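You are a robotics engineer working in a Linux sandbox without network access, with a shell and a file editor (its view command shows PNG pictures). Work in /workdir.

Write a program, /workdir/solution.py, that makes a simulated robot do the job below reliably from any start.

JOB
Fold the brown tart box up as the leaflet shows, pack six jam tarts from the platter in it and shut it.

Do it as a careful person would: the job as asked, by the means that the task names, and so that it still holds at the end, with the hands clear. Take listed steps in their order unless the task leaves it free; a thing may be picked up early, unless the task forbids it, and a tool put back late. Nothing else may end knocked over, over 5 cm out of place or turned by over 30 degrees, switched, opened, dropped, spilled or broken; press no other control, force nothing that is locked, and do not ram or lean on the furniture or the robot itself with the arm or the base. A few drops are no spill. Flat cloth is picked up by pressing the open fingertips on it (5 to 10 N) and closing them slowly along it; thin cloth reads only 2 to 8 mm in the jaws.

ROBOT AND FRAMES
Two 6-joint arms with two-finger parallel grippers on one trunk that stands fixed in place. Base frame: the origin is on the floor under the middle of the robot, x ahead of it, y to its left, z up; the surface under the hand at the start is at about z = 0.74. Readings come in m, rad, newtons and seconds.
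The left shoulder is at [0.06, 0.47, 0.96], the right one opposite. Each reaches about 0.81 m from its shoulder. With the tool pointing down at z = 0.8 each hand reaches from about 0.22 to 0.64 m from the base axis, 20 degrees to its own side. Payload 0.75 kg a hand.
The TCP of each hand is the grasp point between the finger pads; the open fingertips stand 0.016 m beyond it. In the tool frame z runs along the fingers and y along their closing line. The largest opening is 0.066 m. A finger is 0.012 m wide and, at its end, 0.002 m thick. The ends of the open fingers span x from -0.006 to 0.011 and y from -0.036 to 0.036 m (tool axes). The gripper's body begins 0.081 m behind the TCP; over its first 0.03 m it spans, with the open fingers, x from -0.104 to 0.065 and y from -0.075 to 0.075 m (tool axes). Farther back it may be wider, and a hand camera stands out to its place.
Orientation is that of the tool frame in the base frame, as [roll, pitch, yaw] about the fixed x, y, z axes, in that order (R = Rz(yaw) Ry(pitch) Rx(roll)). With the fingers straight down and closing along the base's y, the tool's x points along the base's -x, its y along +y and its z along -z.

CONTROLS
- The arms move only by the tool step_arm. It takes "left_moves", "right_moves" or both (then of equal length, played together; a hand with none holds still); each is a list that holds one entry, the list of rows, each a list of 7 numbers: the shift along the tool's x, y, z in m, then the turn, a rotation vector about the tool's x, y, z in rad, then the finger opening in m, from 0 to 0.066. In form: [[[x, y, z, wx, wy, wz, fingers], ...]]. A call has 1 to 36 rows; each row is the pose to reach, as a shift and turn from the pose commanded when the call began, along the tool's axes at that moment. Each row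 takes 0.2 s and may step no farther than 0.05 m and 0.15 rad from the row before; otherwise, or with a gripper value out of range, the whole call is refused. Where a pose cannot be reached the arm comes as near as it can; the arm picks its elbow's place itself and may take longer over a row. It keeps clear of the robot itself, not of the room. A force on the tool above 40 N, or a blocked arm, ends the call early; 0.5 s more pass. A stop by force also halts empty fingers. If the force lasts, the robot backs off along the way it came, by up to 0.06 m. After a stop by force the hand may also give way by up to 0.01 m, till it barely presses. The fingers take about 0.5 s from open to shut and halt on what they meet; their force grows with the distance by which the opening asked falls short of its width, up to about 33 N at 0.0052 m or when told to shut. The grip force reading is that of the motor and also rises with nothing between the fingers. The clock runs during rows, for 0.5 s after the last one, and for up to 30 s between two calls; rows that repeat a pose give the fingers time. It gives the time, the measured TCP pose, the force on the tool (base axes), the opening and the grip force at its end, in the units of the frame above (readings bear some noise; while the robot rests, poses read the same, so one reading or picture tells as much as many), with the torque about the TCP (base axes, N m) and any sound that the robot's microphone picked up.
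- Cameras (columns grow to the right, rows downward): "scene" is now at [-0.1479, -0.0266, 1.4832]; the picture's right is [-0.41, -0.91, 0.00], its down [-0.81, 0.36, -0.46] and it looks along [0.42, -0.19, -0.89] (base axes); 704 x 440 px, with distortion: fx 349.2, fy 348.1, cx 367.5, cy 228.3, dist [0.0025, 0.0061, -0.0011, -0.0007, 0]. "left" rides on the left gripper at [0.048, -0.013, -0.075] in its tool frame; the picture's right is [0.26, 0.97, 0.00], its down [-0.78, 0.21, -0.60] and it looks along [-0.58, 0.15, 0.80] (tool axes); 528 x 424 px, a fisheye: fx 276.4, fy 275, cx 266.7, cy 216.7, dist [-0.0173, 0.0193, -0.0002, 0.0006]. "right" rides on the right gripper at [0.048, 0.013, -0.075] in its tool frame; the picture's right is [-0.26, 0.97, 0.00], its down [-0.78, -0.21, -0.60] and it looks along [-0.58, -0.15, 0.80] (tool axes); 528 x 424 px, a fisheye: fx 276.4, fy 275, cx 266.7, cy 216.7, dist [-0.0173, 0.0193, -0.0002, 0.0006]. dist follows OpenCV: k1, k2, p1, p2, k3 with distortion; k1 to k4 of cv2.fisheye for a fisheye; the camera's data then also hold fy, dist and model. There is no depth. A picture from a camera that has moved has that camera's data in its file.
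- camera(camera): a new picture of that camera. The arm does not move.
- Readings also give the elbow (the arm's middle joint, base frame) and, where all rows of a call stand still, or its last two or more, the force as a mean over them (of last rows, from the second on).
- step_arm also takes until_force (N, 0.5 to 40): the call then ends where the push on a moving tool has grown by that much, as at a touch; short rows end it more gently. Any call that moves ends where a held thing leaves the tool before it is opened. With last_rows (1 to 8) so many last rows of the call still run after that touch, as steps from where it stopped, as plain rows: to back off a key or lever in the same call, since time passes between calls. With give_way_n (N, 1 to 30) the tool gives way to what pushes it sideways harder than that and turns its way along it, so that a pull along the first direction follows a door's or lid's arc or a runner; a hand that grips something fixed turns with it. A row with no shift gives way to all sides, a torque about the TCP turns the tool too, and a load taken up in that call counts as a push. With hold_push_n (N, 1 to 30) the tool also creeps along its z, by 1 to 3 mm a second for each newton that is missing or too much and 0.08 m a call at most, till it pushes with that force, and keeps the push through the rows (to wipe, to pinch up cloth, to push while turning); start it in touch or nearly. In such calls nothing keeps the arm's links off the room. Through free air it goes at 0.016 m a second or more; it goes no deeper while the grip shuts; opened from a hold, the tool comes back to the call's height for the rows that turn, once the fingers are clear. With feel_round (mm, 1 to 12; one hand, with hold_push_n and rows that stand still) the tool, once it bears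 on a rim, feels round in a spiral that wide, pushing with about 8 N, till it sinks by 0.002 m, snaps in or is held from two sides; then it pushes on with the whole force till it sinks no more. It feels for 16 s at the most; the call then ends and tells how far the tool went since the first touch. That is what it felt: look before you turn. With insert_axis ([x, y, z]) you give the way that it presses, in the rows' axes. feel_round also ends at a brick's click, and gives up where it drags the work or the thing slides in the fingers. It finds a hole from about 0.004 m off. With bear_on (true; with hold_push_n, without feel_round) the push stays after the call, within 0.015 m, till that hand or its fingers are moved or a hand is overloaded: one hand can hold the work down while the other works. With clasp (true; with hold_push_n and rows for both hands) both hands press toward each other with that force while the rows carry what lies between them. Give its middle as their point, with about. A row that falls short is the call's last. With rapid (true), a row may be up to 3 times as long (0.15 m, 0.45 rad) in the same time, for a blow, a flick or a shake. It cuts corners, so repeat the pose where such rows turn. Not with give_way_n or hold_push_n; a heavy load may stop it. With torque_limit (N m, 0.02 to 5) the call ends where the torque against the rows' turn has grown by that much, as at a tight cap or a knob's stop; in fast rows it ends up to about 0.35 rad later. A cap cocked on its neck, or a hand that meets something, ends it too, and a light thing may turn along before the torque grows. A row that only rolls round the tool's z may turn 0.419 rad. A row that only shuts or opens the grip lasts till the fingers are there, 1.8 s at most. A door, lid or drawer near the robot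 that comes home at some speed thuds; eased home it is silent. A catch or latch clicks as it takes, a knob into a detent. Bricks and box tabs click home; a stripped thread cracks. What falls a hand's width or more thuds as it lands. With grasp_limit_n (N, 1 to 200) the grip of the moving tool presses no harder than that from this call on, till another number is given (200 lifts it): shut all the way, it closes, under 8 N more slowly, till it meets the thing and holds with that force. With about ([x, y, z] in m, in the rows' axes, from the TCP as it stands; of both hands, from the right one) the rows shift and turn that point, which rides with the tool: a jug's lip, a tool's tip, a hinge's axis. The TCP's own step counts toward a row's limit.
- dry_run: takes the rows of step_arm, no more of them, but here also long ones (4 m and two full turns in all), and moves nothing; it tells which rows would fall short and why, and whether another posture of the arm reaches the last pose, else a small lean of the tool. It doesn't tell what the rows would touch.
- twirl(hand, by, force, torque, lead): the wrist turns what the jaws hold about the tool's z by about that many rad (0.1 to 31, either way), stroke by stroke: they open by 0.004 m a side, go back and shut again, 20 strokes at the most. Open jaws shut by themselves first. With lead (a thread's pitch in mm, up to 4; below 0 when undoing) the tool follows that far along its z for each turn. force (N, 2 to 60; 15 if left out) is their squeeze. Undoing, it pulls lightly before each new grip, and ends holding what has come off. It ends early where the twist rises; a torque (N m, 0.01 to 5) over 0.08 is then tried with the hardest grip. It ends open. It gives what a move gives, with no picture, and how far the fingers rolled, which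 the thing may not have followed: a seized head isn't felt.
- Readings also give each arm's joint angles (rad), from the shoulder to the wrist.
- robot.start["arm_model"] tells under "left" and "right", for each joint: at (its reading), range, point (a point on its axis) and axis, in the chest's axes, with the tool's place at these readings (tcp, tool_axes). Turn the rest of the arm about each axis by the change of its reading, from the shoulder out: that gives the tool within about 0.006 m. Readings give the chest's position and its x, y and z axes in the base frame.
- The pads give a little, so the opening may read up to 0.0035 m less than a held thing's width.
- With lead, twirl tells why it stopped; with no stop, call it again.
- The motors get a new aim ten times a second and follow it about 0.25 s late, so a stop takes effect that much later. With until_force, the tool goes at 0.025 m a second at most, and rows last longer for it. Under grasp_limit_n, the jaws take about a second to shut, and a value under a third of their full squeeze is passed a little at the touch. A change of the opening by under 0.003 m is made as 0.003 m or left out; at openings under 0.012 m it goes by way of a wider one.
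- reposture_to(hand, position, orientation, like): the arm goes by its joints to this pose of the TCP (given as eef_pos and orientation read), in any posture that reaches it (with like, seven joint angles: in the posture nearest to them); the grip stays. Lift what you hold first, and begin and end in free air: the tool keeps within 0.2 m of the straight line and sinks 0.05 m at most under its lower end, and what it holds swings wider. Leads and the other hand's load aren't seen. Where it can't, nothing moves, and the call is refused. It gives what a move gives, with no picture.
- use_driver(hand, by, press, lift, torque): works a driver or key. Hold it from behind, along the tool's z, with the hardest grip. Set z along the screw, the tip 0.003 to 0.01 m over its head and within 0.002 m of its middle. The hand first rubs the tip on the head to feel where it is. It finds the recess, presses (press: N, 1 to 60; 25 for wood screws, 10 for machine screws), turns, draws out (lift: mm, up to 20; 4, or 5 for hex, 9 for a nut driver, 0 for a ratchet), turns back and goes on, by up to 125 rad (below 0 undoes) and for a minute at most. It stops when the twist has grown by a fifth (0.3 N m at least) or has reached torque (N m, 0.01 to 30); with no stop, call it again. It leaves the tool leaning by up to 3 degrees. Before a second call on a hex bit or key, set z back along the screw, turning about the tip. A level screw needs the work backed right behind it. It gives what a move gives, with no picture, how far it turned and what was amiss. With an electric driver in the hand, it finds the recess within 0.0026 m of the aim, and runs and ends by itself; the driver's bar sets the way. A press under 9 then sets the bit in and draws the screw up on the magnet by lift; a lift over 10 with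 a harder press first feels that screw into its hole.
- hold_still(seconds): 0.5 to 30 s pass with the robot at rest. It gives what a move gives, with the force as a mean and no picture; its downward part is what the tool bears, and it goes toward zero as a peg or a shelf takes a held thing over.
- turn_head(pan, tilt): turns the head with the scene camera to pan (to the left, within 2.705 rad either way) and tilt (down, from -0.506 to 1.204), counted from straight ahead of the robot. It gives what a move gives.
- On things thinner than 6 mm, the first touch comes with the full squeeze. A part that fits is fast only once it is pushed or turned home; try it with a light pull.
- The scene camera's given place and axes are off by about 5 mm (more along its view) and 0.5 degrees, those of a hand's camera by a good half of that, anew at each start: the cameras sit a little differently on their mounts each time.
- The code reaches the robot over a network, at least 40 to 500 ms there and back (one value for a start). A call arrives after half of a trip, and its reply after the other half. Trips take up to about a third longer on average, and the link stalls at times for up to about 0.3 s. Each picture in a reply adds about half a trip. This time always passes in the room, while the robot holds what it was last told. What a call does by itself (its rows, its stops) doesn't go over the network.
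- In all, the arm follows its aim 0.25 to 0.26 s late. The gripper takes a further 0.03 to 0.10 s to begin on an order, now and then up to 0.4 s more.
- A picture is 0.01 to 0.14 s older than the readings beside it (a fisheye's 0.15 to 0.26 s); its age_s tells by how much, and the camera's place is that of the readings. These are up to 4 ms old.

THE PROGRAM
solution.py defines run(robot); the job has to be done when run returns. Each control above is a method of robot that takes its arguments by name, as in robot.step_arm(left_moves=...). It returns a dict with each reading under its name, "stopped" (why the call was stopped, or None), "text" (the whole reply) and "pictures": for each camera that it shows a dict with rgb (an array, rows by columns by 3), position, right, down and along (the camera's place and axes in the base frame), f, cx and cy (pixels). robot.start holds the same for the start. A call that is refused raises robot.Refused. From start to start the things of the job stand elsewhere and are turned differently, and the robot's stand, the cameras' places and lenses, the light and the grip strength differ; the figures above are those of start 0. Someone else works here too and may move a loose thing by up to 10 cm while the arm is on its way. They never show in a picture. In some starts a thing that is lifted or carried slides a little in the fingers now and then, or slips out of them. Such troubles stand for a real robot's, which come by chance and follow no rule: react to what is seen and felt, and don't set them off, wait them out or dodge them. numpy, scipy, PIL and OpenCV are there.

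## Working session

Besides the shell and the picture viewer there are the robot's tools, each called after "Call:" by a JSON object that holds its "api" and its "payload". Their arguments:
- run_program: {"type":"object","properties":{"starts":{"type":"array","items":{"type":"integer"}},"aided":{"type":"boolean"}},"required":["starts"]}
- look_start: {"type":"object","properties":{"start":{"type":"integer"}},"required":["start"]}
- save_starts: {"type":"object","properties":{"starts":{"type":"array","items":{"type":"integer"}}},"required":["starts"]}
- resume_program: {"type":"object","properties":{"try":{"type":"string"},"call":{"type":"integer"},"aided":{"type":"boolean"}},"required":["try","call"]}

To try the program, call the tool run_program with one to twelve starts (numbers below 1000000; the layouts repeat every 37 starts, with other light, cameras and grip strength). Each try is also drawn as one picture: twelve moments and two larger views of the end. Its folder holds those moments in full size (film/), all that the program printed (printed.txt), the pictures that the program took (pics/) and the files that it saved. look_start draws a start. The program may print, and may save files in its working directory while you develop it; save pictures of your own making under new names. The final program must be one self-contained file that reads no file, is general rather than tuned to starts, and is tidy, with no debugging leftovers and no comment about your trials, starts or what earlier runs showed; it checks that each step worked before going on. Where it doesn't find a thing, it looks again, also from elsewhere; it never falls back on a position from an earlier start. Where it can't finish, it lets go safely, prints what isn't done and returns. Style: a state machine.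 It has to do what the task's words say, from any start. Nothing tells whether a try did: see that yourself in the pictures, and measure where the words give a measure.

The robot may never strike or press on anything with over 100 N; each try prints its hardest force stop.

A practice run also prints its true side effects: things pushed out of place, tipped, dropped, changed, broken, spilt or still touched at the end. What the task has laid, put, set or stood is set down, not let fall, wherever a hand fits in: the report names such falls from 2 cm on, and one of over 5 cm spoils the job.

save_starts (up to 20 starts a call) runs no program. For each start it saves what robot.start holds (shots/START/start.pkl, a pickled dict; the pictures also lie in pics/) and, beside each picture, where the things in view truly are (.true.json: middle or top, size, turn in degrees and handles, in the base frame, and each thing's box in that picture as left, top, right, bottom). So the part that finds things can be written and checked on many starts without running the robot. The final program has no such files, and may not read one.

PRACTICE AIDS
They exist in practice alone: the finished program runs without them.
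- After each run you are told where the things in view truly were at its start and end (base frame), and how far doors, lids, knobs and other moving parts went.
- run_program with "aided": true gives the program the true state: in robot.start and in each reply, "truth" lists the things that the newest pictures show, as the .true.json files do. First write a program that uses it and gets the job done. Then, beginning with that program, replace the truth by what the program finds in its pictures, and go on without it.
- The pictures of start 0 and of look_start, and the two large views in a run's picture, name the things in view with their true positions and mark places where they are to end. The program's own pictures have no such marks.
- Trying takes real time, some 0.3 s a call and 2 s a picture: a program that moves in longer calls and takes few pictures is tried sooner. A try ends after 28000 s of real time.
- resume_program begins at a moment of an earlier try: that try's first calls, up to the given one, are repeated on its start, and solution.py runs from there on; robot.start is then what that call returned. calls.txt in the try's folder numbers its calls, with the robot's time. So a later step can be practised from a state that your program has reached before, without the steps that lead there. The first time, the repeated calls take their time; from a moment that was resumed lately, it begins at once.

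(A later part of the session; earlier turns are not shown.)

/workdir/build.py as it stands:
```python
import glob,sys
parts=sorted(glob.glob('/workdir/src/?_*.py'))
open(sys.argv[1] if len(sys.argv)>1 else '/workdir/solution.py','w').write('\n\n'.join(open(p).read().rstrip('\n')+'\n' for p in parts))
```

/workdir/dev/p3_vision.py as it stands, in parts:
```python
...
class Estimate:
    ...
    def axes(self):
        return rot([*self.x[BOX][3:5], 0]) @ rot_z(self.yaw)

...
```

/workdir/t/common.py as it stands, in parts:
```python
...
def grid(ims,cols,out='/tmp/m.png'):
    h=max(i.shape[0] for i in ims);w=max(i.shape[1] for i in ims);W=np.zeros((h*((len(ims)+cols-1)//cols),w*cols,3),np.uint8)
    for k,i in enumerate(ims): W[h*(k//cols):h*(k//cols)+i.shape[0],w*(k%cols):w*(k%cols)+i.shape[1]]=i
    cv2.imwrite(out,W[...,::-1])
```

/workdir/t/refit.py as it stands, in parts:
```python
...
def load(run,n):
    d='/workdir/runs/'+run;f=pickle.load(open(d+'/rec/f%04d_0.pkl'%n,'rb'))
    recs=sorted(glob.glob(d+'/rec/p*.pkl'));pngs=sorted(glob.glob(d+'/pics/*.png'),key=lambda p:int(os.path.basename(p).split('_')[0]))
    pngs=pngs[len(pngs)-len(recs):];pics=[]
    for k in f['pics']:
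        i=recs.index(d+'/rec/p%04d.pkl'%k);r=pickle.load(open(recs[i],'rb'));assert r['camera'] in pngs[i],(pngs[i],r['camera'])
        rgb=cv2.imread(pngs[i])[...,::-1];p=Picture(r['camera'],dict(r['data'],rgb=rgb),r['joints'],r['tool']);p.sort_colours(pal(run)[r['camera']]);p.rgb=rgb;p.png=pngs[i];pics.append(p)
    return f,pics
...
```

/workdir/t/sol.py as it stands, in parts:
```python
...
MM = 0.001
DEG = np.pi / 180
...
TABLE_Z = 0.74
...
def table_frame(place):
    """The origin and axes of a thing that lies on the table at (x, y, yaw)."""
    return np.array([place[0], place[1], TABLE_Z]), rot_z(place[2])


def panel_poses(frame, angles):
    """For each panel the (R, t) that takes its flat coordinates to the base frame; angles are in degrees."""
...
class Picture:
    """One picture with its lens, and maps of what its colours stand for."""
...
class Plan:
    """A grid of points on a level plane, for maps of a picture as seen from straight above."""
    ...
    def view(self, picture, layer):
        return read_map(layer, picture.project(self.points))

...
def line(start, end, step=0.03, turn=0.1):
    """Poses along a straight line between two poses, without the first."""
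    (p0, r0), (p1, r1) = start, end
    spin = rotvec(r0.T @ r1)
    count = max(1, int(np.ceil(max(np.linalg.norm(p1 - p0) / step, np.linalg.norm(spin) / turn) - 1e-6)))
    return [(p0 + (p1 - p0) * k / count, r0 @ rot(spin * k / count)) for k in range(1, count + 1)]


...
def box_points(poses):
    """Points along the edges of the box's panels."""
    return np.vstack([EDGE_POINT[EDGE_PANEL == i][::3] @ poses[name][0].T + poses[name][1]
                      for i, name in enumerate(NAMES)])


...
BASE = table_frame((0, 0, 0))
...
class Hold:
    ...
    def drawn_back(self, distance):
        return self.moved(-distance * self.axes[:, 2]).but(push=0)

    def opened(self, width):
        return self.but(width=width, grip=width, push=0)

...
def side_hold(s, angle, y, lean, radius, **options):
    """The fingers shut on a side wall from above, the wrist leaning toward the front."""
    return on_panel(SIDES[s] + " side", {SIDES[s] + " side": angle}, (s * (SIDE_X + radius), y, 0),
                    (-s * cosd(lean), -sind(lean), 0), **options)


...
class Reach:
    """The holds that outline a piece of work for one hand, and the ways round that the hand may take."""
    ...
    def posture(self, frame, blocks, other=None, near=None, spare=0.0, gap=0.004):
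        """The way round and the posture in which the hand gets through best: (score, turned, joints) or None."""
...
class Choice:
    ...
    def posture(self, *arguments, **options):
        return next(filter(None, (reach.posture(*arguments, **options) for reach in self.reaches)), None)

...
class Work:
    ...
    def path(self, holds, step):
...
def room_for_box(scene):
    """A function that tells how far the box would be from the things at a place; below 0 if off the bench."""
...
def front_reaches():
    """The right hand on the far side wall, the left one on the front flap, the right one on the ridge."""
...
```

```bash
cd /workdir/t && cat > fs.py <<'EOF'
from common import *
import sol
f=sorted(glob.glob('/workdir/runs/152_start33/ck/0578_*.pkl'))[-1]
n,job=pickle.load(open(f,'rb'));sc=job.scene
print(sc.leaflet.centre,sc.leaflet.half)
def maxgap(r,fr):
    if not r.posture(fr,sc.obstacles,spare=.002,gap=-1): return None
    lo,hi=-.04,.04
    for _ in range(8):
        m=(lo+hi)/2
        if r.posture(fr,sc.obstacles,spare=.002,gap=m-.002): lo=m
        else: hi=m
    return round(lo*1000)
def fr(y,lean,a0=78,back=55):
    first = side_hold(1, a0, y, lean, 13).opened(26)
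    return Reach("right", [first.drawn_back(back), first, side_hold(1, 91, y, lean, 13)])
for p in ((390,-190,-12),(390,-175,-12),(380,-190,-18),(400,-190,-12)):
    F=table_frame(np.array(p)*[MM,MM,DEG])
    print(p,room_for_box(sc)(np.array(p)*[MM,MM,DEG]))
    for a0 in (78,84):
      for lean in (10,0,-18,-35,-50):
        print(' ',a0,lean,[maxgap(fr(y,lean,a0),F) for y in (-60,-35,-10,15,40)])
EOF
python fs.py; sed -n 1,200p ../src/i_scene.py
```

```text
[ 0.6 -0.4  0.9] [0.1 0.2 0.2]
(390, -190, -12) 0.037739076017716644
  78 10 [-21, -23, -22, -22, None]
  78 0 [-19, -21, -23, -23, -23]
  78 -18 [-17, -18, -20, -22, -23]
  78 -35 [-15, -17, -19, -21, -22]
  78 -50 [-17, -18, -20, -22, -24]
  84 10 [-9, -11, -13, -12, -11]
  84 0 [-7, -9, -11, -12, -11]
  84 -18 [-4, -6, -8, -10, -12]
  84 -35 [-7, -8, -10, -12, -14]
  84 -50 [-10, -12, -13, -15, -17]
(390, -175, -12) 0.025797274367025256
  78 10 [-19, -21, -20, -20, None]
  78 0 [-17, -19, -21, -21, -21]
  78 -18 [-15, -17, -18, -20, -21]
  78 -35 [-13, -15, -17, -19, -21]
  78 -50 [-15, -17, -18, -20, -22]
  84 10 [-8, -9, -8, -8, -6]
  84 0 [-5, -7, -9, -9, -9]
  84 -18 [-2, -4, -6, -8, -10]
  84 -35 [-5, -6, -8, -10, -12]
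  84 -50 [-8, -10, -12, -13, -15]
(380, -190, -18) 0.04195414681455255
  78 10 [-7, -11, -16, -19, -18]
  78 0 [-4, -8, -12, -17, -17]
  78 -18 [2, -2, -7, -11, -15]
  78 -35 [6, 2, -3, -7, -11]
  78 -50 [8, 4, 0, -5, -9]
  84 10 [4, 0, -4, -8, -8]
  84 0 [8, 4, 0, -5, -8]
  84 -18 [14, 10, 5, 1, -3]
  84 -35 [18, 13, 9, 5, 0]
  84 -50 [16, 12, 8, 3, -1]
(400, -190, -12) 0.028313157287407728
  78 10 [-30, -32, -32, -31, None]
  78 0 [-29, -30, -32, -32, -32]
  78 -18 [-26, -28, -30, -32, -32]
  78 -35 [-25, -27, -28, -30, -32]
  78 -50 [-26, -28, -30, -32, -33]
  84 10 [-19, -21, -20, -19, -18]
  84 0 [-17, -18, -20, -20, -20]
  84 -18 [-14, -16, -18, -19, -21]
  84 -35 [-16, -18, -19, -21, -23]
  84 -50 [-19, -21, -23, -25, -27]
# ---------------------------------------------------------------- what stands on the table

PARK = {hand: inverse(hand, np.array([0.30, 0.47 * SIDE[hand], 1.07]), DOWN) for hand in HANDS}
GAZES = ((0.42, -0.14), (0.42, -0.4), (0.42, 0.12))         # spots on the bench that the head turns to
REFOLD = {"top": 3, "lid": 4}       # how much less than the other folds these may change unforeseen


class Scene:
    """The box, the things around it, and the ways between them."""

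    def __init__(self, robot):
        self.rig = Rig(robot)
        self.estimate = self.rig.estimate
        self.platter = self.leaflet = None
        self.tarts = []
        self.pushed = set()     # the things that have been pushed aside
        self.bench_from = (0.245, -0.72)        # the box is safe on the bench this near and this far to the right
        self.clamp = None       # the left hand's work while it holds the front wall together
        self.stage = None       # the stage of the work that the box has been placed for
        self.cramped = False    # whether no one place suits all of that stage
        self.steady = None      # the left hand's work while it holds the box down, and the count of stops before it

    @property
    def frame(self):
        return table_frame(self.estimate.place)

    @property
    def angles(self):
        return self.estimate.angles

    @property
    def things(self):
        """What stands on the bench beside the box."""
        return ([thing for thing in (self.platter, self.leaflet) if thing]
                + [Tart(spot) for spot in self.tarts if not self.holds(spot)])

    @property
    def obstacles(self):
        return [SHOULDER_PLATE] + self.things + [Tart(spot) for spot in self.tarts if self.holds(spot)]

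    def holds(self, spot):
        """Whether a spot lies within the box."""
        return abs(self.in_box_frame(spot)[:2]).max() < 90

    def in_box_frame(self, point):
        origin, axes = self.frame
        return (point - origin) @ axes / MM

    def expect(self, folds):
        """Takes note of the angle that each of some folds is about to have, and by how much it may differ."""
        for fold, (angle, spread) in folds.items():
            self.estimate.expect(fold, angle, spread)

    def other_arm(self, hand):
        arm = self.rig.arms[OTHER[hand]]
        return arm_points(arm.hand, arm.true_joints, arm.width)

    def travel(self, hand, goal, grip=None):
        arm = self.rig.arms[hand]
        blocks = self.obstacles + [TABLE] + box_blocks(self.estimate.poses())
        route = find_route(hand, arm.aimed_joints, goal, max(arm.width, grip or 0), blocks, self.other_arm(hand))
        stopped = self.rig.play({hand: [(q, grip, 0) for q in route]}, rest=2, grasp_limit_n=FIRM)
        if stopped:
            raise Trouble(f"the {hand} hand was stopped on its way ({stopped})")

    def park(self, *hands):
        if "left" in hands:
            self.let_box_go()
        for hand in hands:
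            if abs(self.rig.arms[hand].aimed_joints - PARK[hand]).max() > 0.2:
                self.travel(hand, PARK[hand], OPEN)

    def let_box_go(self):
        if self.steady:
            (work, _), self.steady = self.steady, None
            work.lift_off(90)

    def withdraw(self):
        """Lets go of everything and draws both hands back, whatever they were doing."""
        self.steady = None
        for hand in HANDS[::-1]:
            arm = self.rig.arms[hand]
            position, axes = arm.pose
            if position[2] > TABLE_Z + 0.14 and arm.squeeze < 2:
                continue
            arm.aim = arm.joints.copy()
            grip = min(OPEN, arm.width + 0.018)
            path = [(arm.aimed_joints, grip, 0)] * 3
            for shift in (0.02 * EZ - 0.07 * axes[:, 2], -0.07 * axes[:, 2], 0.06 * EZ, 0.02 * EZ):
                way = follow(hand, arm.aimed_joints, line((position, axes), (position + shift, axes), 0.015))
                if way:
                    path += [(q, grip, 0) for q in way]
                    break
            for _ in range(2):
                if not self.rig.play({hand: path}, rest=2, grasp_limit_n=FIRM):
                    break
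        for hand, arm in self.rig.arms.items():
            if arm.pose[0][2] > TABLE_Z + 0.06:
                self.rig.reposture(hand, arm.aimed_joints)

    def see_things(self, picture):
        """Places the platter, its tarts and the leaflet, as far as a picture shows them plainly."""
        score, centre, yaw = find_platter(picture)
        if score > 0.55:
            self.platter = Block((*centre, TABLE_Z), rot_z(yaw), (*PLATTER_HALF, PLATTER_HEIGHT))
            spots = find_tarts(picture, centre - 0.17, centre + 0.17, TABLE_Z + PLATTER_HEIGHT)
            self.tarts = [spot for spot in spots if self.platter.distance(spot) < 0.005][:6]
        score, foot, yaw = find_leaflet(picture)
        if score > 0.25:
            axes, (width, height) = leaflet_axes(yaw), LEAFLET_SIZE
            self.leaflet = Block((*foot, TABLE_Z) + axes @ (0.045, 0, height / 2), axes,
                                 (0.05, width / 2 + 0.005, height / 2 + 0.005))

    def look(self, hand=None, spread=2 * MM):
        """Brings the box's place and folds up to date; it may have been pushed by about `spread`."""
        self.estimate.loosen_box(spread)
        doubts = {fold: self.estimate.doubt(fold) for fold in FOLDS}
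        pictures = [self.rig.picture(camera) for camera in ("scene", hand) if camera]
        fit = self.match(pictures)
        for gaze in GAZES:
            if fit:
                break
            self.withdraw()
            self.park(*HANDS)
            self.rig.turn_head(gaze)
            fit = self.match([self.rig.picture("scene")])
            self.rig.turn_head(GAZES[0])
            if fit and hand:
                raise Trouble("the box was out of sight")
        if not fit:
            raise Trouble("the box can't be found")
        fit = self.review(fit)
        for fold, doubt in doubts.items():
            if len(fit.pictures) == 1 and doubt > 4:        # the scene camera alone doesn't settle a fold
                self.expect({fold: (self.angles[fold], 0.8 * doubt)})
        self.estimate.last_seen = self.angles
        return fit

    def review(self, fit):
        """Looks over the whole range of each fold whose panel the pictures don't bear out."""
        estimate = self.estimate
        for fold in FOLDS:
            if fit.support(fold) < 0.3:
                found, angles = (estimate.x, estimate.cov), estimate.angles
                fit.undo()
                self.expect({name: (angles[name], 22) for name in carried_by(fold) if fit.support(name) < 0.3})
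                other = Fit(estimate, fit.pictures)
                if other.support(fold) > 0.45 and other.score > fit.score + 7:
                    fit = other
                else:
                    estimate.x, estimate.cov = found
        return fit

    def match(self, pictures):
        """Fits the box as it is expected, or else as moved or as folded otherwise; None if nothing fits."""
        estimate = self.estimate
        near = Fit(estimate, pictures)
        if len(pictures) > 1 and near.agreement()[1] < 0.5:
            near.undo()
            near = Fit(estimate, pictures[:1])
        if near.agreement()[0] > 0.75:
            return near
        best, found, share = near, (estimate.x, estimate.cov), np.nan_to_num(near.agreement()[0])
        for refold, shift in ((False, True), (True, False), (True, True)):
            misfits = [fold for fold in FOLDS if refold and best.agreement(carried_by(fold))[0] < 0.55]
            if share > 0.75 or refold and not misfits:
                break
            near.undo()
            if shift:
                estimate.put_box(search_box(estimate, pictures[0]), 5 * MM)
            for fold in misfits:
                estimate.expect(fold, estimate.angles[fold], max(estimate.doubt(fold), REFOLD.get(fold, 12)))
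            fit = Fit(estimate, pictures)
            if fit.agreement()[0] > max(0.55, share + 0.1):
                best, found, share = fit, (estimate.x, estimate.cov), fit.agreement()[0]
        if share > 0.5:
            estimate.x, estimate.cov = found
            return best
        near.undo()
        return None
```

```bash
cd /workdir && grep -n -i "leaflet\|platter" runs/152_start33/printed.txt runs/152_start33/log.txt | cut -c1-250 | head -20; cat shots/33/pics/*scene*.true.json | python -c "
import json,sys
d=json.load(sys.stdin)
for t in (d if isinstance(d,list) else d.get('things',d)):
    print(str(t)[:260])
" | grep -v "jam tart\|box " | head
```

```text
runs/152_start33/log.txt:95: 104  177.0  > push_aside leaflet
runs/152_start33/log.txt:111: 136  255.7  > push_aside platter
{'name': 'brown tart box', 'centre': [0.311, -0.258, 0.741], 'size': [0.193, 0.203, 0.003], 'yaw': 159.0, 'tilt': 0, 'foot_top_z': [0.74, 0.743], 'box': [443, 227, 554, 313]}
{'name': 'platter', 'centre': [0.387, 0.119, 0.745], 'size': [0.17, 0.27, 0.01], 'yaw': 40.0, 'tilt': 0, 'foot_top_z': [0.74, 0.75], 'box': [272, 187, 404, 287]}
```

```bash
cd /workdir/t && cat > lf.py <<'EOF'
from common import *
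for run in sys.argv[1:]:
  last=None
  for f in sorted(glob.glob('/workdir/runs/%s/ck/*.pkl'%run))[1:]:
    n,job=pickle.load(open(f,'rb'));sc=job.scene
    s=(tuple(np.round(sc.leaflet.centre*1000)[:2]),round(np.arctan2(sc.leaflet.axes[1,0],sc.leaflet.axes[0,0])/DEG),tuple(np.round(sc.platter.centre*1000)[:2]),round(np.arctan2(sc.platter.axes[1,0],sc.platter.axes[0,0])/DEG),sc.pushed)
    if s!=last: print(run,os.path.basename(f),str(s).replace('np.float64',''))
    last=s
EOF
python lf.py 152_start33 152_start0; cat ../runs/152_start33/printed.txt | head; cat > fs2.py <<'EOF'
from common import *
import sol
f=sorted(glob.glob('/workdir/runs/152_start33/ck/0578_*.pkl'))[-1]
n,job=pickle.load(open(f,'rb'));sc=job.scene
L=sol.front_reaches()[1]
def maxgap(r,fr,spare):
    if not r.posture(fr,sc.obstacles,spare=spare,gap=-1): return None
    lo,hi=-.04,.04
    for _ in range(7):
        m=(lo+hi)/2
        if r.posture(fr,sc.obstacles,spare=spare,gap=m-spare): lo=m
        else: hi=m
    return round(lo*1000)
def fr(y,lean,a0=78,back=55):
    first = side_hold(1, a0, y, lean, 13).opened(26)
    return Reach("right", [first.drawn_back(back), first, side_hold(1, 91, y, lean, 13)])
room=room_for_box(sc)
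for yaw in (-10,-14,-18,-22):
  print('yaw',yaw)
  for y in (-220,-205,-190,-175):
    row=[]
    for x in (360,370,380,390,400):
        p=np.array([x*MM,y*MM,yaw*DEG]);F=table_frame(p)
        outline=F[0]+(box_points(panel_poses(BASE, sc.angles)) - BASE[0])@F[1].T
        row.append('x%d near%d L%s R%s/%s'%(x,outline[:,0].min()*1000,maxgap(L,F,.002),maxgap(fr(-60,-35),F,.002),maxgap(fr(-60,-30,86),F,.002)))
    print(y,' | '.join(row))
EOF
python fs2.py
```

```text
152_start33 0006_8.6_learn_right_arm.pkl (((579.0), (-392.0)), -8, ((394.0), (116.0)), 39, set())
152_start33 0023_36.2_raise_sides.pkl (((563.0), (-394.0)), -6, ((386.0), (112.0)), 39, set())
152_start33 0244_453.9_raise_sides.pkl (((596.0), (-395.0)), -9, ((390.0), (148.0)), 45, {'platter', 'leaflet'})
152_start33 0454_824.0_square_back_ears.pkl (((599.0), (-397.0)), -8, ((390.0), (148.0)), 48, {'platter', 'leaflet'})
152_start0 0006_8.1_learn_right_arm.pkl (((608.0), (-359.0)), -1, ((430.0), (92.0)), -54, set())
152_start0 0029_41.4_raise_sides.pkl (((605.0), (-375.0)), 0, ((426.0), (76.0)), -54, set())
152_start0 0199_378.3_raise_sides.pkl (((641.0), (-375.0)), -5, ((426.0), (112.0)), -54, {'platter', 'leaflet'})
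152_start0 0361_639.3_square_back_ears.pkl (((637.0), (-373.0)), -4, ((422.0), (112.0)), -57, {'platter', 'leaflet'})
152_start0 0727_1377.2_place_tart.pkl (((638.0), (-380.0)), -5, ((430.0), (108.0)), -57, {'platter', 'leaflet'})
Trying again, as the right hand was stopped (stopped in row 3 (right hand): the force on the tool passed its limit at 40 N (the readings are from after the stop); the commanded pose is now the measured one).
Trying again, as there is no room to work on the box.
Trying again, as there is no room to work on the box.
Trying again, as there is no room to work on the box.
Trying again, as there is no room to work on the box.
Trying again, as there is no room to work on the box.
Trying again, as there is no room to work on the box.
Trying again, as there is no room to work on the box.
Trying again, as there is no room to work on the box.
Trying again, as there is no room to work on the box.
yaw -10
-220 x360 near183 L-12 R4/18 | x370 near193 L-12 R-5/8 | x380 near203 L-4 R-15/-1 | x390 near213 LNone R-24/-11 | x400 near223 LNone R-34/-20
-205 x360 near183 LNone R6/19 | x370 near193 L-12 R-3/10 | x380 near203 L-4 R-12/1 | x390 near213 L3 R-22/-9 | x400 near223 L12 R-32/-18
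-190 x360 near183 LNone R8/21 | x370 near193 LNone R-1/12 | x380 near203 L-4 R-11/2 | x390 near213 L3 R-21/-7 | x400 near223 L12 R-30/-16
-175 x360 near183 LNone R10/23 | x370 near193 LNone R1/14 | x380 near203 LNone R-9/4 | x390 near213 L3 R-18/-5 | x400 near223 L12 R-28/-14
yaw -14
-220 x360 near164 L-12 R12/27 | x370 near174 L-4 R3/18 | x380 near184 L2 R-6/8 | x390 near194 L11 R-16/-1 | x400 near204 LNone R-25/-11
-205 x360 near164 L-12 R14/29 | x370 near174 L-4 R5/19 | x380 near184 L2 R-4/10 | x390 near194 L11 R-14/1 | x400 near204 L21 R-23/-9
-190 x360 near164 L-12 R16/31 | x370 near174 L-4 R7/21 | x380 near184 L2 R-2/12 | x390 near194 L11 R-12/2 | x400 near204 L21 R-21/-7
-175 x360 near164 L-12 R18/32 | x370 near174 L-4 R9/23 | x380 near184 L2 R-1/14 | x390 near194 L11 R-10/4 | x400 near204 L19 R-19/-5
yaw -18
-220 x360 near147 L-4 R21/36 | x370 near157 L1 R11/26 | x380 near167 L11 R2/17 | x390 near177 L21 R-8/8 | x400 near187 LNone R-17/-2
-205 x360 near147 L-4 R22/38 | x370 near157 L1 R13/28 | x380 near167 L11 R4/19 | x390 near177 L21 R-6/9 | x400 near187 L23 R-15/0
-190 x360 near147 L-4 R24/39 | x370 near157 L1 R15/30 | x380 near167 L11 R6/21 | x390 near177 L21 R-4/11 | x400 near187 L21 R-13/2
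-175 x360 near147 LNone R26/39 | x370 near157 L1 R17/32 | x380 near167 L11 R8/22 | x390 near177 L17 R-2/13 | x400 near187 L13 R-11/4
yaw -22
-220 x360 near131 L2 R29/39 | x370 near141 L12 R20/34 | x380 near151 L22 R11/25 | x390 near161 L27 R1/16 | x400 near171 L27 R-8/6
-205 x360 near131 L2 R31/39 | x370 near141 L12 R22/36 | x380 near151 L22 R12/27 | x390 near161 L22 R3/18 | x400 near171 L22 R-6/8
-190 x360 near131 L2 R33/39 | x370 near141 L12 R24/38 | x380 near151 L22 R14/29 | x390 near161 L21 R5/19 | x400 near171 L19 R-4/10
-175 x360 near131 L2 R35/39 | x370 near141 L12 R26/39 | x380 near151 L16 R16/31 | x390 near161 L12 R7/21 | x400 near171 L10 R-2/12
```

```bash
cd /workdir && sed -n 110,280p src/k_tray.py; sed -n 1,80p src/m_lid.py
```

```text
    work.do([hold(SWEEP[0], 4)] + [hold(key, push=PIN - 2) for key in SWEEP[:1] + SWEEP + SWEEP[-1:] * 3]
            + [hold(key, push=PIN / 2) for key in SWEEP_BACK], rest=0)
    work.do([hold(SWEEP_BACK[-1], z) for z in (6, 80)], rest=2)
    scene.look("right", 5 * MM)


def pin_reach(lean, bearing, y=125):
    """The left fingertips on the flat front wall, leaning toward their shoulder."""
    way = np.r_[heading(bearing), 0]
    pin = Hold((0, y, 3.5), -(cosd(lean) * EZ + sind(lean) * way), cross(way, EZ), 10, push=PIN)
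    return Reach("left", [pin.drawn_back(80), pin])


PIN_FRONT = Choice(pin_reach, list(itertools.product((18, 26, 34, 42), (120, 100, 140))))


def hold_box_down(scene, reach):
    """Has the left hand press on the box, and keep pressing while the right one works."""
    if scene.steady and scene.steady[1] == scene.rig.stops and scene.steady[0].arm.force[2] > 8:
        return
    scene.let_box_go()
    if clearance("left", [scene.rig.arms["left"].true_joints], OPEN, [TABLE], scene.other_arm("left"))[0] < 0.05 \
            or not reach.posture(scene.frame, scene.obstacles, scene.other_arm("left"), gap=0.03):
        scene.park("right")
    work, hold = Work(scene, reach), reach.holds[-1]
    work.approach(reach.holds[0])
    work.arrive(hold.moved(7 * EZ).but(push=0))
    work.do([hold.moved(2 * EZ).but(push=0), hold.but(push=hold.push / 2), hold, hold])
    scene.steady = (work, scene.rig.stops)
    if abs(work.fingertip()[2] - hold.middle[2]) > 6:
        raise Trouble("the left hand doesn't bear on the box")


def vee_hold(s, ear, extra=0):
    """The fingers astride a back corner, one on the side wall and one on the ear."""
    side, name = SIDES[s] + " side", ear_name(s, -1)
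    poses = panel_poses((np.zeros(3), np.eye(3)), {side: 88, name: ear})
    a, b, apex = (poses[panel][1] / MM + poses[panel][0] @ (s * (SIDE_X + 26), y - EAR_Y, -1.5)
                  for panel, y in ((side, 34), (name, -34), (side, 0)))
    up = poses[side][0] @ (s * EX)
    across = cross(up, unit(b - a))
    return Hold((a + b) / 2 + 10 * across * np.sign(across @ (apex - a)), -up, b - a,
                min(66, np.linalg.norm(b - a) + extra))


def vee_entry(s, side, ear):
    return vee_hold(s, ear, 6).moved((s * (43.5 * cosd(side) + 7), -8, 0))


def squeeze_reach(s):
    first = vee_entry(s, 71, 63)
    return Reach("right", [first.drawn_back(55), first] + [vee_hold(s, ear) for ear in (66, 120, 165)])


def squeeze_ear(scene, s, most):
    """Squeezes a back ear against its side wall, so that it stays square and the back wall can pass it."""
    side, name = SIDES[s] + " side", ear_name(s, -1)
    work = Work(scene, squeeze_reach(s))
    work.approach(vee_entry(s, scene.angles[side], scene.angles[name]).drawn_back(55))
    ear = scene.angles[name]
    first = vee_entry(s, scene.angles[side], ear)
    work.arrive(first)
    scene.expect({name: (87, 8), side: (scene.angles[side], 4)})
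    work.do([first.moved(-s * 10 * EX)] + [vee_hold(s, a, -2) for a in steps(ear, 115, 5)]
            + [vee_hold(s, a, np.interp(a, (140, most), (-2, 0))) for a in steps(115, most, 5)], rest=2)
    work.do([vee_hold(s, a) for a in steps(most, 85, 8)] + [first, first.drawn_back(55)], rest=2)
    scene.look("right", 3 * MM)


def side_reaches(s, end):
    return [pinch_reach(s, end, kind) for kind in ("ear", "lever", "wall")] + [crease_reach(s, end)]


EAR_REACHES = [PIN_FRONT] + [squeeze_reach(s) for s in SIDES] + [sweep_reach(s, end) for s in SIDES for end in (1, -1)]

# ---------------------------------------------------------------- breaking the long creases

def tipped_forward(s, lean, angle, side=76):
    """The fingers on a side wall of the tipped box.  It turns between them, so that they stay nearly upright."""
    hold = side_hold(s, side, -40, np.interp(angle, (0, 50), (lean, -30)), 27).swung((0, FRONT_Y, 1.5), -EX, angle)
    return hold.moved(10 * hold.axes[:, 2])


def front_crease_reach(s, lean):
    first = tipped_forward(s, lean, 0).opened(28)
    return Reach("right", [first.drawn_back(50), first] + [tipped_forward(s, lean, a) for a in (26, 52)])


FRONT_CREASE = Choice(front_crease_reach, ((-1, 5), (-1, -8), (1, -10), (1, -25)))
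PIN_CREASE = Choice(pin_reach, [(lean, bearing, 118) for bearing in (112, 97) for lean in (28, 35, 42)])


def break_front_crease(scene, most=52):
    """Tips the box up by a side wall while the front wall is held down, so that this then stands off the table."""
    hold_box_down(scene, PIN_CREASE.pick(scene)[1])
    (s, lean), reach = FRONT_CREASE.pick(scene)
    work, side = Work(scene, reach), SIDES[s] + " side"
    first = tipped_forward(s, lean, 0, min(76, scene.angles[side] + 8))
    work.approach(first.opened(28).drawn_back(50))
    work.arrive(first.opened(28))
    work.take_card(first)
    scene.expect({"front": (20, 9), "top": (2, 3), side: (scene.angles[side], 3),
                  **{ear_name(k, 1): (scene.angles[ear_name(k, 1)], 4) for k in SIDES}})
    work.carry([tipped_forward(s, lean, a) for a in [*steps(0, most, 4), most, *steps(most, 24, 5)]], 14)
    scene.let_box_go()
    work.carry([tipped_forward(s, lean, a) for a in steps(24, 0, 4)] + [first], 14)
    work.let_go(28, 50)
    scene.park("left")
    scene.look("right", 6 * MM)


def curl_holds(front, most=118, out=20):
    """From astride the raised front flap: clamping its inner wall and folding that over on the table."""
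    seam, slant = Seam(-30, FRONT_Y, EY), front + out
    crease, down, up = seam.point(0, 1.5) + 49.8 * seam.toward(front), seam.point(49.8, 1.5), seam.point(46, 14)
    wide, radius = 37.3 * cosd(slant) + 5 * sind(slant) + 9, 39.3 - 37.3 * sind(slant)
    along, closing = -seam.toward(90 - out), seam.toward(-out)
    start = crease + 4 * seam.toward(front) + 3.5 * seam.toward(front + 90)
    end = crease - radius * along - 1.5 * closing
    clamp = [Hold(start + (end - start) * t * t, along, closing, wide + (3 - wide) * t, -1,
                  grip=max(0, wide - (3 + wide) * t)) for t in np.linspace(0, 1, 8)]
    fold = ([seam.on_flap(90 - out + (10 + out) * t, radius, crease + (down - crease) * t, push=12 * t)
             for t in steps(0, 1, 1 / 6)]
            + [seam.on_flap(a, radius, down, push=12) for a in [100, 100, *steps(100, most, 5), most, most]])
    back = [seam.on_flap(most + (105 - most) * t, radius, down + (up - down) * t * t) for t in steps(0, 1, 1 / 6)]
    return clamp, fold, back


def curl_reach():
    clamp, fold, _ = curl_holds(24)
    return Reach("right", [clamp[0].drawn_back(50), clamp[0], fold[3], fold[-1]])


def curl_inner_wall(scene):
    work = Work(scene, curl_reach())
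    work.approach(curl_holds(scene.angles["front"])[0][0].drawn_back(50))
    clamp, fold, back = curl_holds(scene.angles["front"])
    work.arrive(clamp[0])
    scene.expect({"front": (15, 5), "top": (1, 2), "inner": (50, 14)})
    if work.clamp(clamp[1:]):
        work.do(fold + back, rest=0)
    work.let_go(22, 65)
    scene.look("right", 8 * MM)


def tipped_back(ear, angle, side=80):
    hold = on_panel("near front ear", {"near side": side, "near front ear": ear}, (-SIDE_X - 18, EAR_Y + 30, 0),
                    (cosd(12), -sind(12), 0), push=np.interp(angle, (68, 82), (0, 16)))
    return hold.swung((0, BACK_Y, 1.5), EX, angle).moved(np.interp(angle, (0, 15, 65, 80), (0, 2, 2, 0)) * EZ)


def back_crease_reach():
    first = tipped_back(63, 0, 71).opened(24)
    return Reach("right", [first.drawn_back(70), first, tipped_back(63, 46), tipped_back(63, 92)])


def break_back_crease(scene, most=92):
    """Tips the tray up over its back crease by a front ear, so that the lid stands off the table."""
    def first():
        return tipped_back(scene.angles["near front ear"], 0, scene.angles["near side"])

    work = Work(scene, back_crease_reach())
    work.approach(first().opened(24).drawn_back(70))
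    ear = scene.angles["near front ear"]
    work.do([first().opened(24)], rest=0)
    work.take_card(first())
    scene.expect({"back": (24, 9), "lid": (-1, 4), "near front ear": (ear, 4),
                  "near side": (scene.angles["near side"], 4)})
    work.carry([tipped_back(ear, a) for a in [*steps(0, most, 5), most, most, *steps(most, 0, 6)]])
    work.let_go()
    scene.look("right", 8 * MM)
# ---------------------------------------------------------------- the lid's wings and flap

RAISED = {"back": 25, "lid": -2}        # about how the lid stands once its crease is broken


def brace_reach(lean=26):
    """The left fingertips, wide apart, on the front wall's top."""
    point = (-20, 100.5 - 5.15 * cosd(lean), 46 + 5.15 * sind(lean))
    hold = Hold(point, (0, -sind(lean), -cosd(lean)), EX, 64, push=PIN)
    return Reach("left", [hold.drawn_back(70), hold], ways=(-1,))


def held_fold(panel, point, along, angles, stages):
    """Holds that grip a panel as it stands and carry it through stages of the folds."""
    holds = [on_panel(panel, angles, point, along)]
    for stage in stages:
        total = sum(abs(stage[fold] - angles.get(fold, 0)) for fold in stage)
        for t in [*steps(0, 1, 6 / max(total, 6)), 1]:
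            part = {fold: (1 - t) * angles.get(fold, 0) + t * stage[fold] for fold in stage}
            holds.append(on_panel(panel, {**angles, **part}, point, along))
        angles = {**angles, **stage}
    return holds


def wing_twist(s):
    """Folding a wing in the air, from its end, far enough for it to be hemmed."""
    wing = SIDES[s] + " wing"
    return lambda angles: held_fold(wing, (s * (WING_X + 26), -310, 0), (-sind(10), cosd(10), 0), angles,
                                    [{"back": 45, wing: 10}, {wing: 114}, {wing: 57, "back": max(angles["back"], 26)}])


def flap_fold(angles):
    """Folding the flap only so far that it will still press on the front wall and keep the lid shut."""
    return held_fold("flap", (20, -355, 0), EY, angles,
                     [{"flap": 40}, {"back": 10, "flap": 75}, {"flap": 102}, {"flap": 56, "back": 14}])


def lid_lift(angles):
    """Raising the lid by its far wing, so that it stands off the table."""
    return held_fold("far wing", (WING_X + 20, -255, 0), (-cosd(50), sind(50), 0), angles, [{"back": 88}, {"back": 24}])


def held_reach(holds):
    first = holds[0].opened(28)
    return Reach("right", [first.drawn_back(50), first] + holds[4::5])


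def fold_by_grip(scene, holds_for, results):
    """Grips a panel of the lid, carries it through its holds and lets go; `results` are the folds to expect."""
    work = Work(scene, held_reach(holds_for(scene.angles)))
    work.approach(holds_for(scene.angles)[0].opened(28).drawn_back(50))
    holds = holds_for(scene.angles)
    work.arrive(holds[0].opened(28))
    work.take_card(holds[0])
    scene.expect(results)
    work.carry(holds[1:])
    work.let_go(28, 55)
    scene.look("right", 3 * MM)


def hem_hold(s, angle, push=PIN, z=3.5, extra=0):
    """One fingertip pins the lid, the other presses the wing over."""
    skew = -20 * (s > 0)
    tip, edge = (radius * heading(angle) + 1.5 * heading(angle - 90) + (40, -1.5) for radius in (25, 35.5))
    lean = min(np.arctan2(tip[1], tip[0]) / DEG, np.interp(angle, (70, 120), (4, 36)))
    width = (edge if angle < 90 + lean else tip) @ heading(lean)
    hold = Seam(s * WING_X, -255, s * EX).hold(-40, z + 5 * abs(sind(skew)), lean, min(66, width + extra), push=push)
    return hold.swung(hold.middle, hold.axes[:, 1], skew)


def hem_reach(s):
    return Reach("right", [hem_hold(s, 57, 0, 110, 9), hem_hold(s, 57, extra=9), hem_hold(s, 120), hem_hold(s, 174)])


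def hem_wing(scene, s, most):
    """Presses a wing nearly flat onto the lid, so that it stays square and finds its way into the tray."""
    wing = SIDES[s] + " wing"
    work = Work(scene, hem_reach(s))
    work.approach(hem_hold(s, scene.angles[wing], 0, 110, 9))
    angle = min(scene.angles[wing], 85)
```

```bash
cd /workdir && ls runs/152_start33/pics | wc -l; ls runs/152_start33/pics | grep scene | head -60 | tr '\n' ' '; ls runs/152_start33/film; sed -n 1,60p src/f_motion.py
```

```text
390
000_scene.json 000_scene.png 005_scene.json 005_scene.png 007_scene.json 007_scene.png 009_scene.json 009_scene.png 012_scene.json 012_scene.png 015_scene.json 015_scene.png 018_scene.json 018_scene.png 020_scene.json 020_scene.png 024_scene.json 024_scene.png 029_scene.json 029_scene.png 044_scene.json 044_scene.png 048_scene.json 048_scene.png 054_scene.json 054_scene.png 057_scene.json 057_scene.png 071_scene.json 071_scene.png 074_scene.json 074_scene.png 088_scene.json 088_scene.png 091_scene.json 091_scene.png 105_scene.json 105_scene.png 108_scene.json 108_scene.png 120_scene.json 120_scene.png 124_scene.json 124_scene.png 134_scene.json 134_scene.png 145_scene.json 145_scene.png 156_scene.json 156_scene.png 157_scene.json 157_scene.png 158_scene.json 158_scene.png 169_scene.json 169_scene.png 180_scene.json 180_scene.png 190_scene.json 190_scene.png 00_0s.png
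01_278s.png
02_555s.png
03_678s.png
04_785s.png
05_841s.png
06_925s.png
07_1024s.png
08_1067s.png
09_1114s.png
10_1167s.png
11_1199s.png
# ---------------------------------------------------------------- moving the arms

OPEN = 0.066
NARROWEST = 0.005                           # a smaller opening is asked as none, as the jaws leave out small steps
TIP = 0.016                                 # the fingertips beyond the TCP
SAG = np.array([0, 0.145, 0.13, 0.65, 0.5, 0]) * DEG            # per N m of weight
GIVE = np.array([0.6, 0.145, 0.13, 0.65, 0.5, 2.5]) * DEG       # per N m of load
PLAY = np.array([0.3, 0.22, 0.28, 0.13, 0.12, 0.28]) * DEG      # half the dead band of friction
PLAY_BY_LOAD = np.array([0, 0.065, 0.05, 0, 0, 0]) * DEG
MOST_ROWS = 36


class Trouble(Exception):
    """A step didn't work."""


class Slip(Trouble):
    """Fingertips slid off what they pressed on."""


def follow(hand, q, poses):
    """The joints for poses in a row, from a posture on; None where one is out of reach."""
    result = []
    for position, axes in poses:
        q = inverse(hand, position, axes, q)
        if joint_margin(q) < 0:
            return None
        result.append(q)
    return result


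def line(start, end, step=0.03, turn=0.1):
    """Poses along a straight line between two poses, without the first."""
    (p0, r0), (p1, r1) = start, end
    spin = rotvec(r0.T @ r1)
    count = max(1, int(np.ceil(max(np.linalg.norm(p1 - p0) / step, np.linalg.norm(spin) / turn) - 1e-6)))
    return [(p0 + (p1 - p0) * k / count, r0 @ rot(spin * k / count)) for k in range(1, count + 1)]


def swing(hand, start, end):
    """Joints along a straight line between two postures, without the first."""
    poses = [forward(hand, start + (end - start) * t) for t in np.linspace(0, 1, 13)]
    pace = max(max(np.linalg.norm(b[0] - a[0]) / 0.042, np.linalg.norm(rotvec(a[1].T @ b[1])) / 0.13)
               for a, b in zip(poses, poses[1:]))
    count = max(1, int(np.ceil(max(12 * pace, abs(end - start).max() / 0.2))))
    return [start + (end - start) * k / count for k in range(1, count + 1)]


class Arm:
    """What is known of one arm: readings, the pose it aims at, and the command that gets it there."""

    def __init__(self, hand, estimate, reply):
        self.hand, self.estimate = hand, estimate
        self.read(reply)
        self.grip = OPEN
        self.slack = np.zeros(6)        # where the joints stand in their dead bands
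        self.bias = np.zeros(6)         # what the model of sag and friction misses here
        self.aim = self.joints.copy()
        self.command = self.joints - SAG * gravity_torque(hand, self.joints)
```

```bash
cd /workdir/t && cat > top.py <<'EOF'
from common import *
ims=[]
for n in sys.argv[2:]:
    b='/workdir/runs/%s/pics/%s_scene'%(sys.argv[1],n)
    d=json.load(open(b+'.json'));d['rgb']=cv2.imread(b+'.png')[...,::-1]
    p=Picture('scene',d)
    pl=Plan((0.1,-0.8),(1.0,0.4),0.002,TABLE_Z)
    im=np.stack([pl.view(p,np.ascontiguousarray(d['rgb'][...,k]).astype(np.float32)) for k in range(3)],-1).astype(np.uint8)[::-1,::-1].copy()
    for x in np.arange(.2,1,.1): cv2.line(im,(0,int((1-x)/.002)),(12,int((1-x)/.002)),(255,255,0));cv2.putText(im,'%.1f'%x,(14,int((1-x)/.002)+4),0,.4,(255,255,0))
    ims.append(im)
grid(ims,2)
EOF
python top.py 152_start33 020 124 134 145 156 157
```

```text
(no output)
```

View /tmp/m.png

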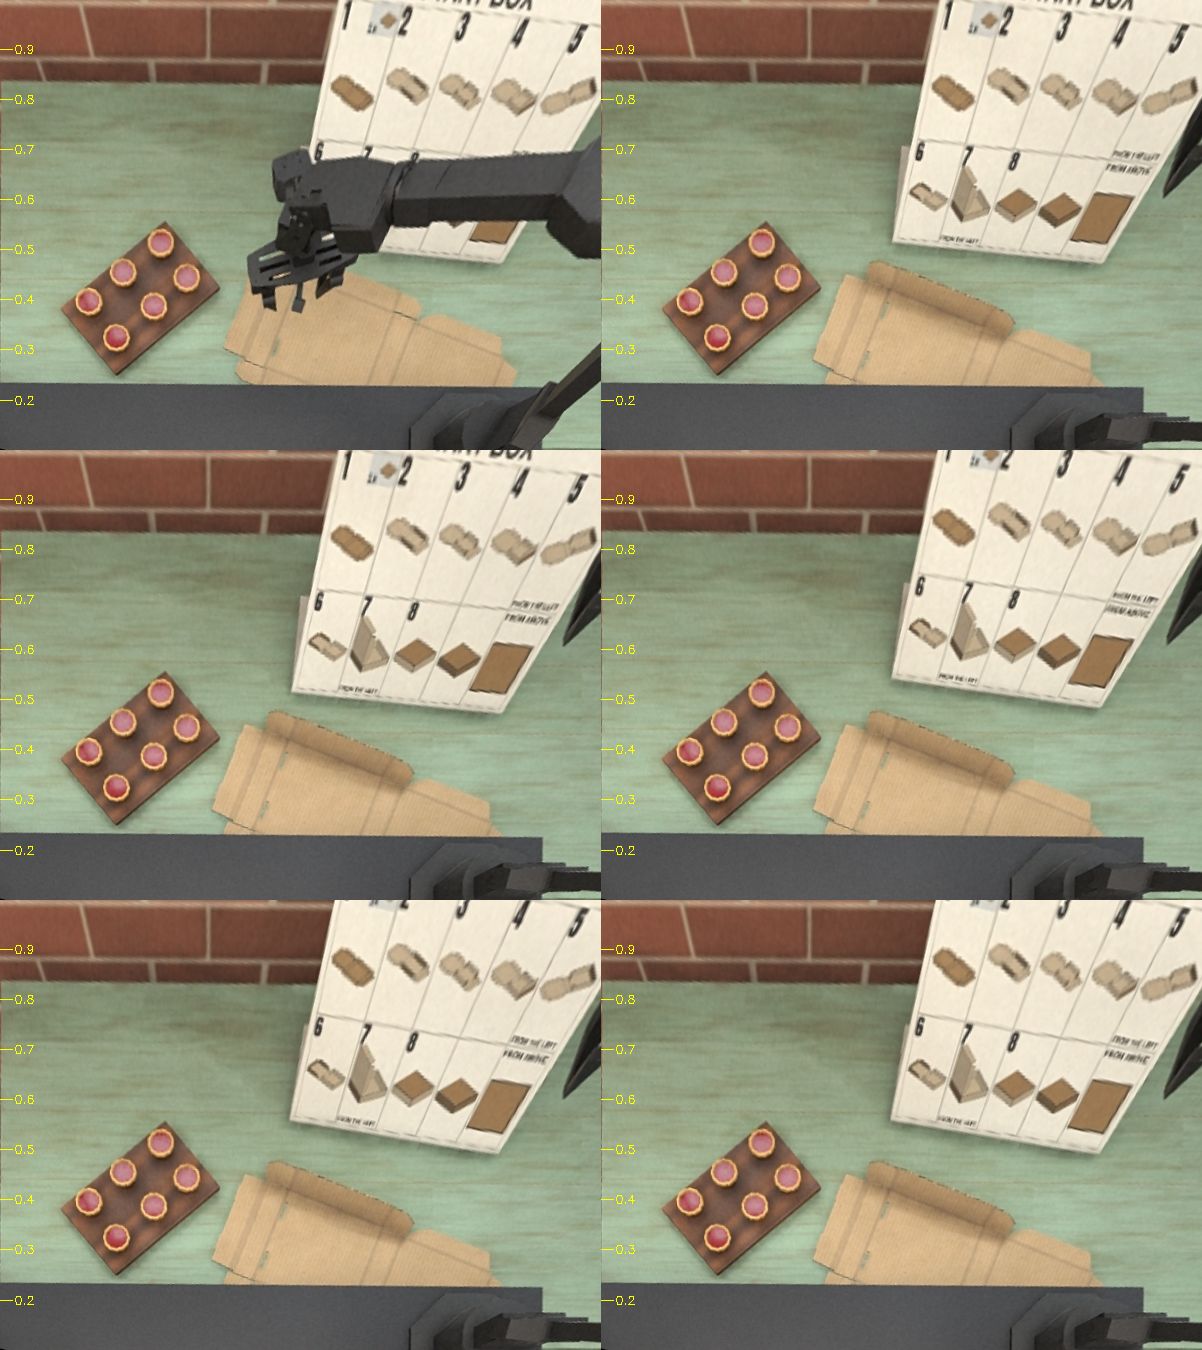

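```bash
cd /workdir/t && cat ov.py | head -30; ls ../runs/152_start33/rec | head -5; ls ../runs/152_start33/rec | wc -l; sed -n 1,140p ../src/e_estimate.py
```

```text
"""python ov.py RUN n.. : picture, card map and overlay of recorded fits"""
from refit import *
ims=[]
for n in map(int,sys.argv[2:]):
    f,pics=load(sys.argv[1],n);e=Estimate();e.x,e.cov=(a.copy() for a in f['prior'])
    for p in pics: e.place_camera(p)
    fit=Fit(e,pics);show(fit,e,f)
    for p,s in zip(pics,fit.sights):
        if p.camera=='scene' and len(pics)>1 and ims: continue
        ims.append(overlay(p.rgb,s,1))
        m=(np.stack([p.card,p.table,1-p.clear],-1)*255).astype(np.uint8);ims.append(overlay(m,s,1))
grid(ims,2 if len(ims)<5 else 4)
f0006_0.pkl
f0006_1.pkl
f0009_0.pkl
f0012_0.pkl
f0015_0.pkl
339
# ---------------------------------------------------------------- the estimate

SCENE = slice(0, 6)
OFFSETS = {"left": slice(6, 12), "right": slice(20, 26)}
FLEX = {"left": slice(12, 14), "right": slice(26, 28)}
MOUNT = {"left": slice(14, 20), "right": slice(28, 34)}
BOX = slice(34, 37)                         # x, y and yaw
ANGLE = {name: BOX.stop + i for i, name in enumerate(FOLDS)}
STATES = BOX.stop + len(FOLDS)
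JITTER = np.array([0.5 * MM] * 3 + [0.15 * DEG] * 3)        # what the model misses of a hand camera's pose
# The outline of a finger's end as the hand's camera sees it: tool x and z, in the plane of its pad.
FINGER_BESIDE_CAMERA = np.array([(19.2, -11.5), (9.3, 16.2), (-1.0, 16.3), (-2.4, 2.8)]) * MM
FINGER_ACROSS = np.array([(14.6, -1.3), (9.3, 16.2), (-1.0, 16.3), (-3.7, 4.1)]) * MM


class Estimate:
    """A Kalman filter over the cameras' and joints' errors, the box's pose and its folds."""

    def __init__(self):
        self.x = np.zeros(STATES)
        spread = np.full(STATES, 0.3 * DEG)
        spread[SCENE] = [6 * MM] * 3 + [0.6 * DEG] * 3
        for hand in HANDS:
            spread[OFFSETS[hand]] = np.array([1.5, 1, 1, 4, 2, 2]) * DEG
            spread[FLEX[hand]] = 0.05 * DEG
            self.x[FLEX[hand]] = np.array([0.01, -0.12]) * DEG
            spread[MOUNT[hand]] = [2.5 * MM] * 3 + [0.3 * DEG] * 3
        self.cov = np.diag(spread ** 2)
        self.last_seen = self.angles

    def joint_error(self, hand, q):
        error = self.x[OFFSETS[hand]].copy()
        error[1:3] += self.x[FLEX[hand]] * gravity_torque(hand, q)[1:3]
        return error

    def true_joints(self, hand, reading):
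        return reading + self.joint_error(hand, reading)

    def reading_for(self, hand, q):
        return q - self.joint_error(hand, q - self.x[OFFSETS[hand]])

    def place_camera(self, picture, jitter=np.zeros(6)):
        """Sets the picture's true pose; returns how its shift and turn follow the states."""
        follow = np.zeros((6, STATES))
        eye, axes = picture.mount
        if picture.camera == "scene":
            eye, axes = eye + self.x[SCENE][:3], rot(self.x[SCENE][3:]) @ axes
            follow[:, SCENE] = np.eye(6)
        else:
            hand = picture.camera
            tcp, tool, points, joint_axes = chain(hand, self.true_joints(hand, picture.joints))
            mount = self.x[MOUNT[hand]]
            eye, axes = tcp + tool @ (eye + mount[:3]), tool @ rot(mount[3:]) @ axes
            jacobian = np.r_[cross(joint_axes, eye - points).T, joint_axes.T]
            follow[:, OFFSETS[hand]] = jacobian
            follow[:, FLEX[hand]] = (jacobian * gravity_torque(hand, picture.joints))[:, 1:3]
            follow[:, MOUNT[hand]] = np.kron(np.eye(2), tool)
        picture.eye, picture.axes = eye + jitter[:3], rot(jitter[3:]) @ axes
        return follow

    def fit_fingers(self, picture, width):
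        """Learns how a hand's camera sits from where it sees the fingertips; returns how many it saw."""
        hand, mount = picture.camera, MOUNT[picture.camera]
        found = 0
        for side, outline in ((-SIDE[hand], FINGER_BESIDE_CAMERA), (SIDE[hand], FINGER_ACROSS)):
            corners = np.insert(outline, 1, side * width / 2, axis=1)

            def seen(error):
                picture.eye, picture.axes = picture.mount[0] + error[:3], rot(error[3:]) @ picture.mount[1]
                return picture.project(corners)

            pixels = seen(self.x[mount])
            along = np.linspace(0.1, 0.9, 9)[:, None]
            points = np.concatenate([a + (b - a) * along for a, b in zip(pixels, pixels[1:])])
            normals = np.repeat(unit(np.diff(pixels, axis=0))[:, ::-1] * [1, -1], len(along), axis=0)
            normals *= np.sign(((points - (pixels[0] + pixels[3]) / 2) * normals).sum(1))[:, None]
            shift, score = np.zeros(2), 0
            for reach, step, layer, most in ((28, 1, picture.light, 0.7), (1.5, 0.15, np.exp(picture.light), 255)):
                grid = shift + np.array(list(itertools.product(np.arange(-reach, reach + step / 2, step), repeat=2)))
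                spots = points + grid[:, None]
                scores = np.clip(read_map(layer, spots + step ** 0.2 * 1.4 * normals)
                                 - read_map(layer, spots - step ** 0.2 * 1.4 * normals), 0, most).mean(1)
                shift, score = grid[scores.argmax()], score or scores.max()
            if score < 0.55:
                continue
            jacobian = np.zeros((2, STATES))
            jacobian[:, mount] = np.column_stack([(seen(self.x[mount] + 1e-5 * e) - pixels)[1:3].mean(0) / 1e-5
                                                  for e in np.eye(6)])
            gain = self.cov @ jacobian.T @ np.linalg.inv(jacobian @ self.cov @ jacobian.T + 0.7 ** 2 * np.eye(2))
            self.x += gain @ shift
            self.cov -= gain @ jacobian @ self.cov
            found += 1
        self.place_camera(picture)
        return found

    @property
    def place(self):
        """The box's x, y and yaw."""
        return self.x[BOX].copy()

    @property
    def angles(self):
        """The folds in degrees."""
        return {name: self.x[ANGLE[name]] / DEG for name in FOLDS}

    def doubt(self, fold):
        return np.sqrt(self.cov[ANGLE[fold], ANGLE[fold]]) / DEG

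    def poses(self):
        return panel_poses(table_frame(self.place), self.angles)

    def forget(self, index, value, spread):
        self.x[index] = value
        self.cov[index, :] = self.cov[:, index] = 0
        self.cov[index, index] = spread ** 2

    def expect(self, fold, angle, spread):
        self.forget(ANGLE[fold], angle * DEG, spread * DEG)

    def doubt_folds(self):
        """After a step has gone wrong, its folds may be anywhere between what was seen and what was expected."""
        for fold, angle in self.angles.items():
            seen = self.last_seen[fold]
            self.expect(fold, (angle + seen) / 2, abs(angle - seen) / 3 + max(self.doubt(fold), 2))

    def put_box(self, place, spread):
        for k, value, s in zip(range(BOX.start, BOX.stop), place, (spread, spread, 4 * spread)):
            self.forget(k, value, s)

    def loosen_box(self, spread):
        self.cov[BOX, BOX] += np.diag([spread, spread, 4 * spread]) ** 2


# ---------------------------------------------------------------- fitting the box to pictures

class Sight:
    """The box's edges as one picture should show them."""

    def __init__(self, estimate, picture, panels=NAMES, jitter=np.zeros(6)):
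        self.picture, self.follow = picture, estimate.place_camera(picture, jitter)
```

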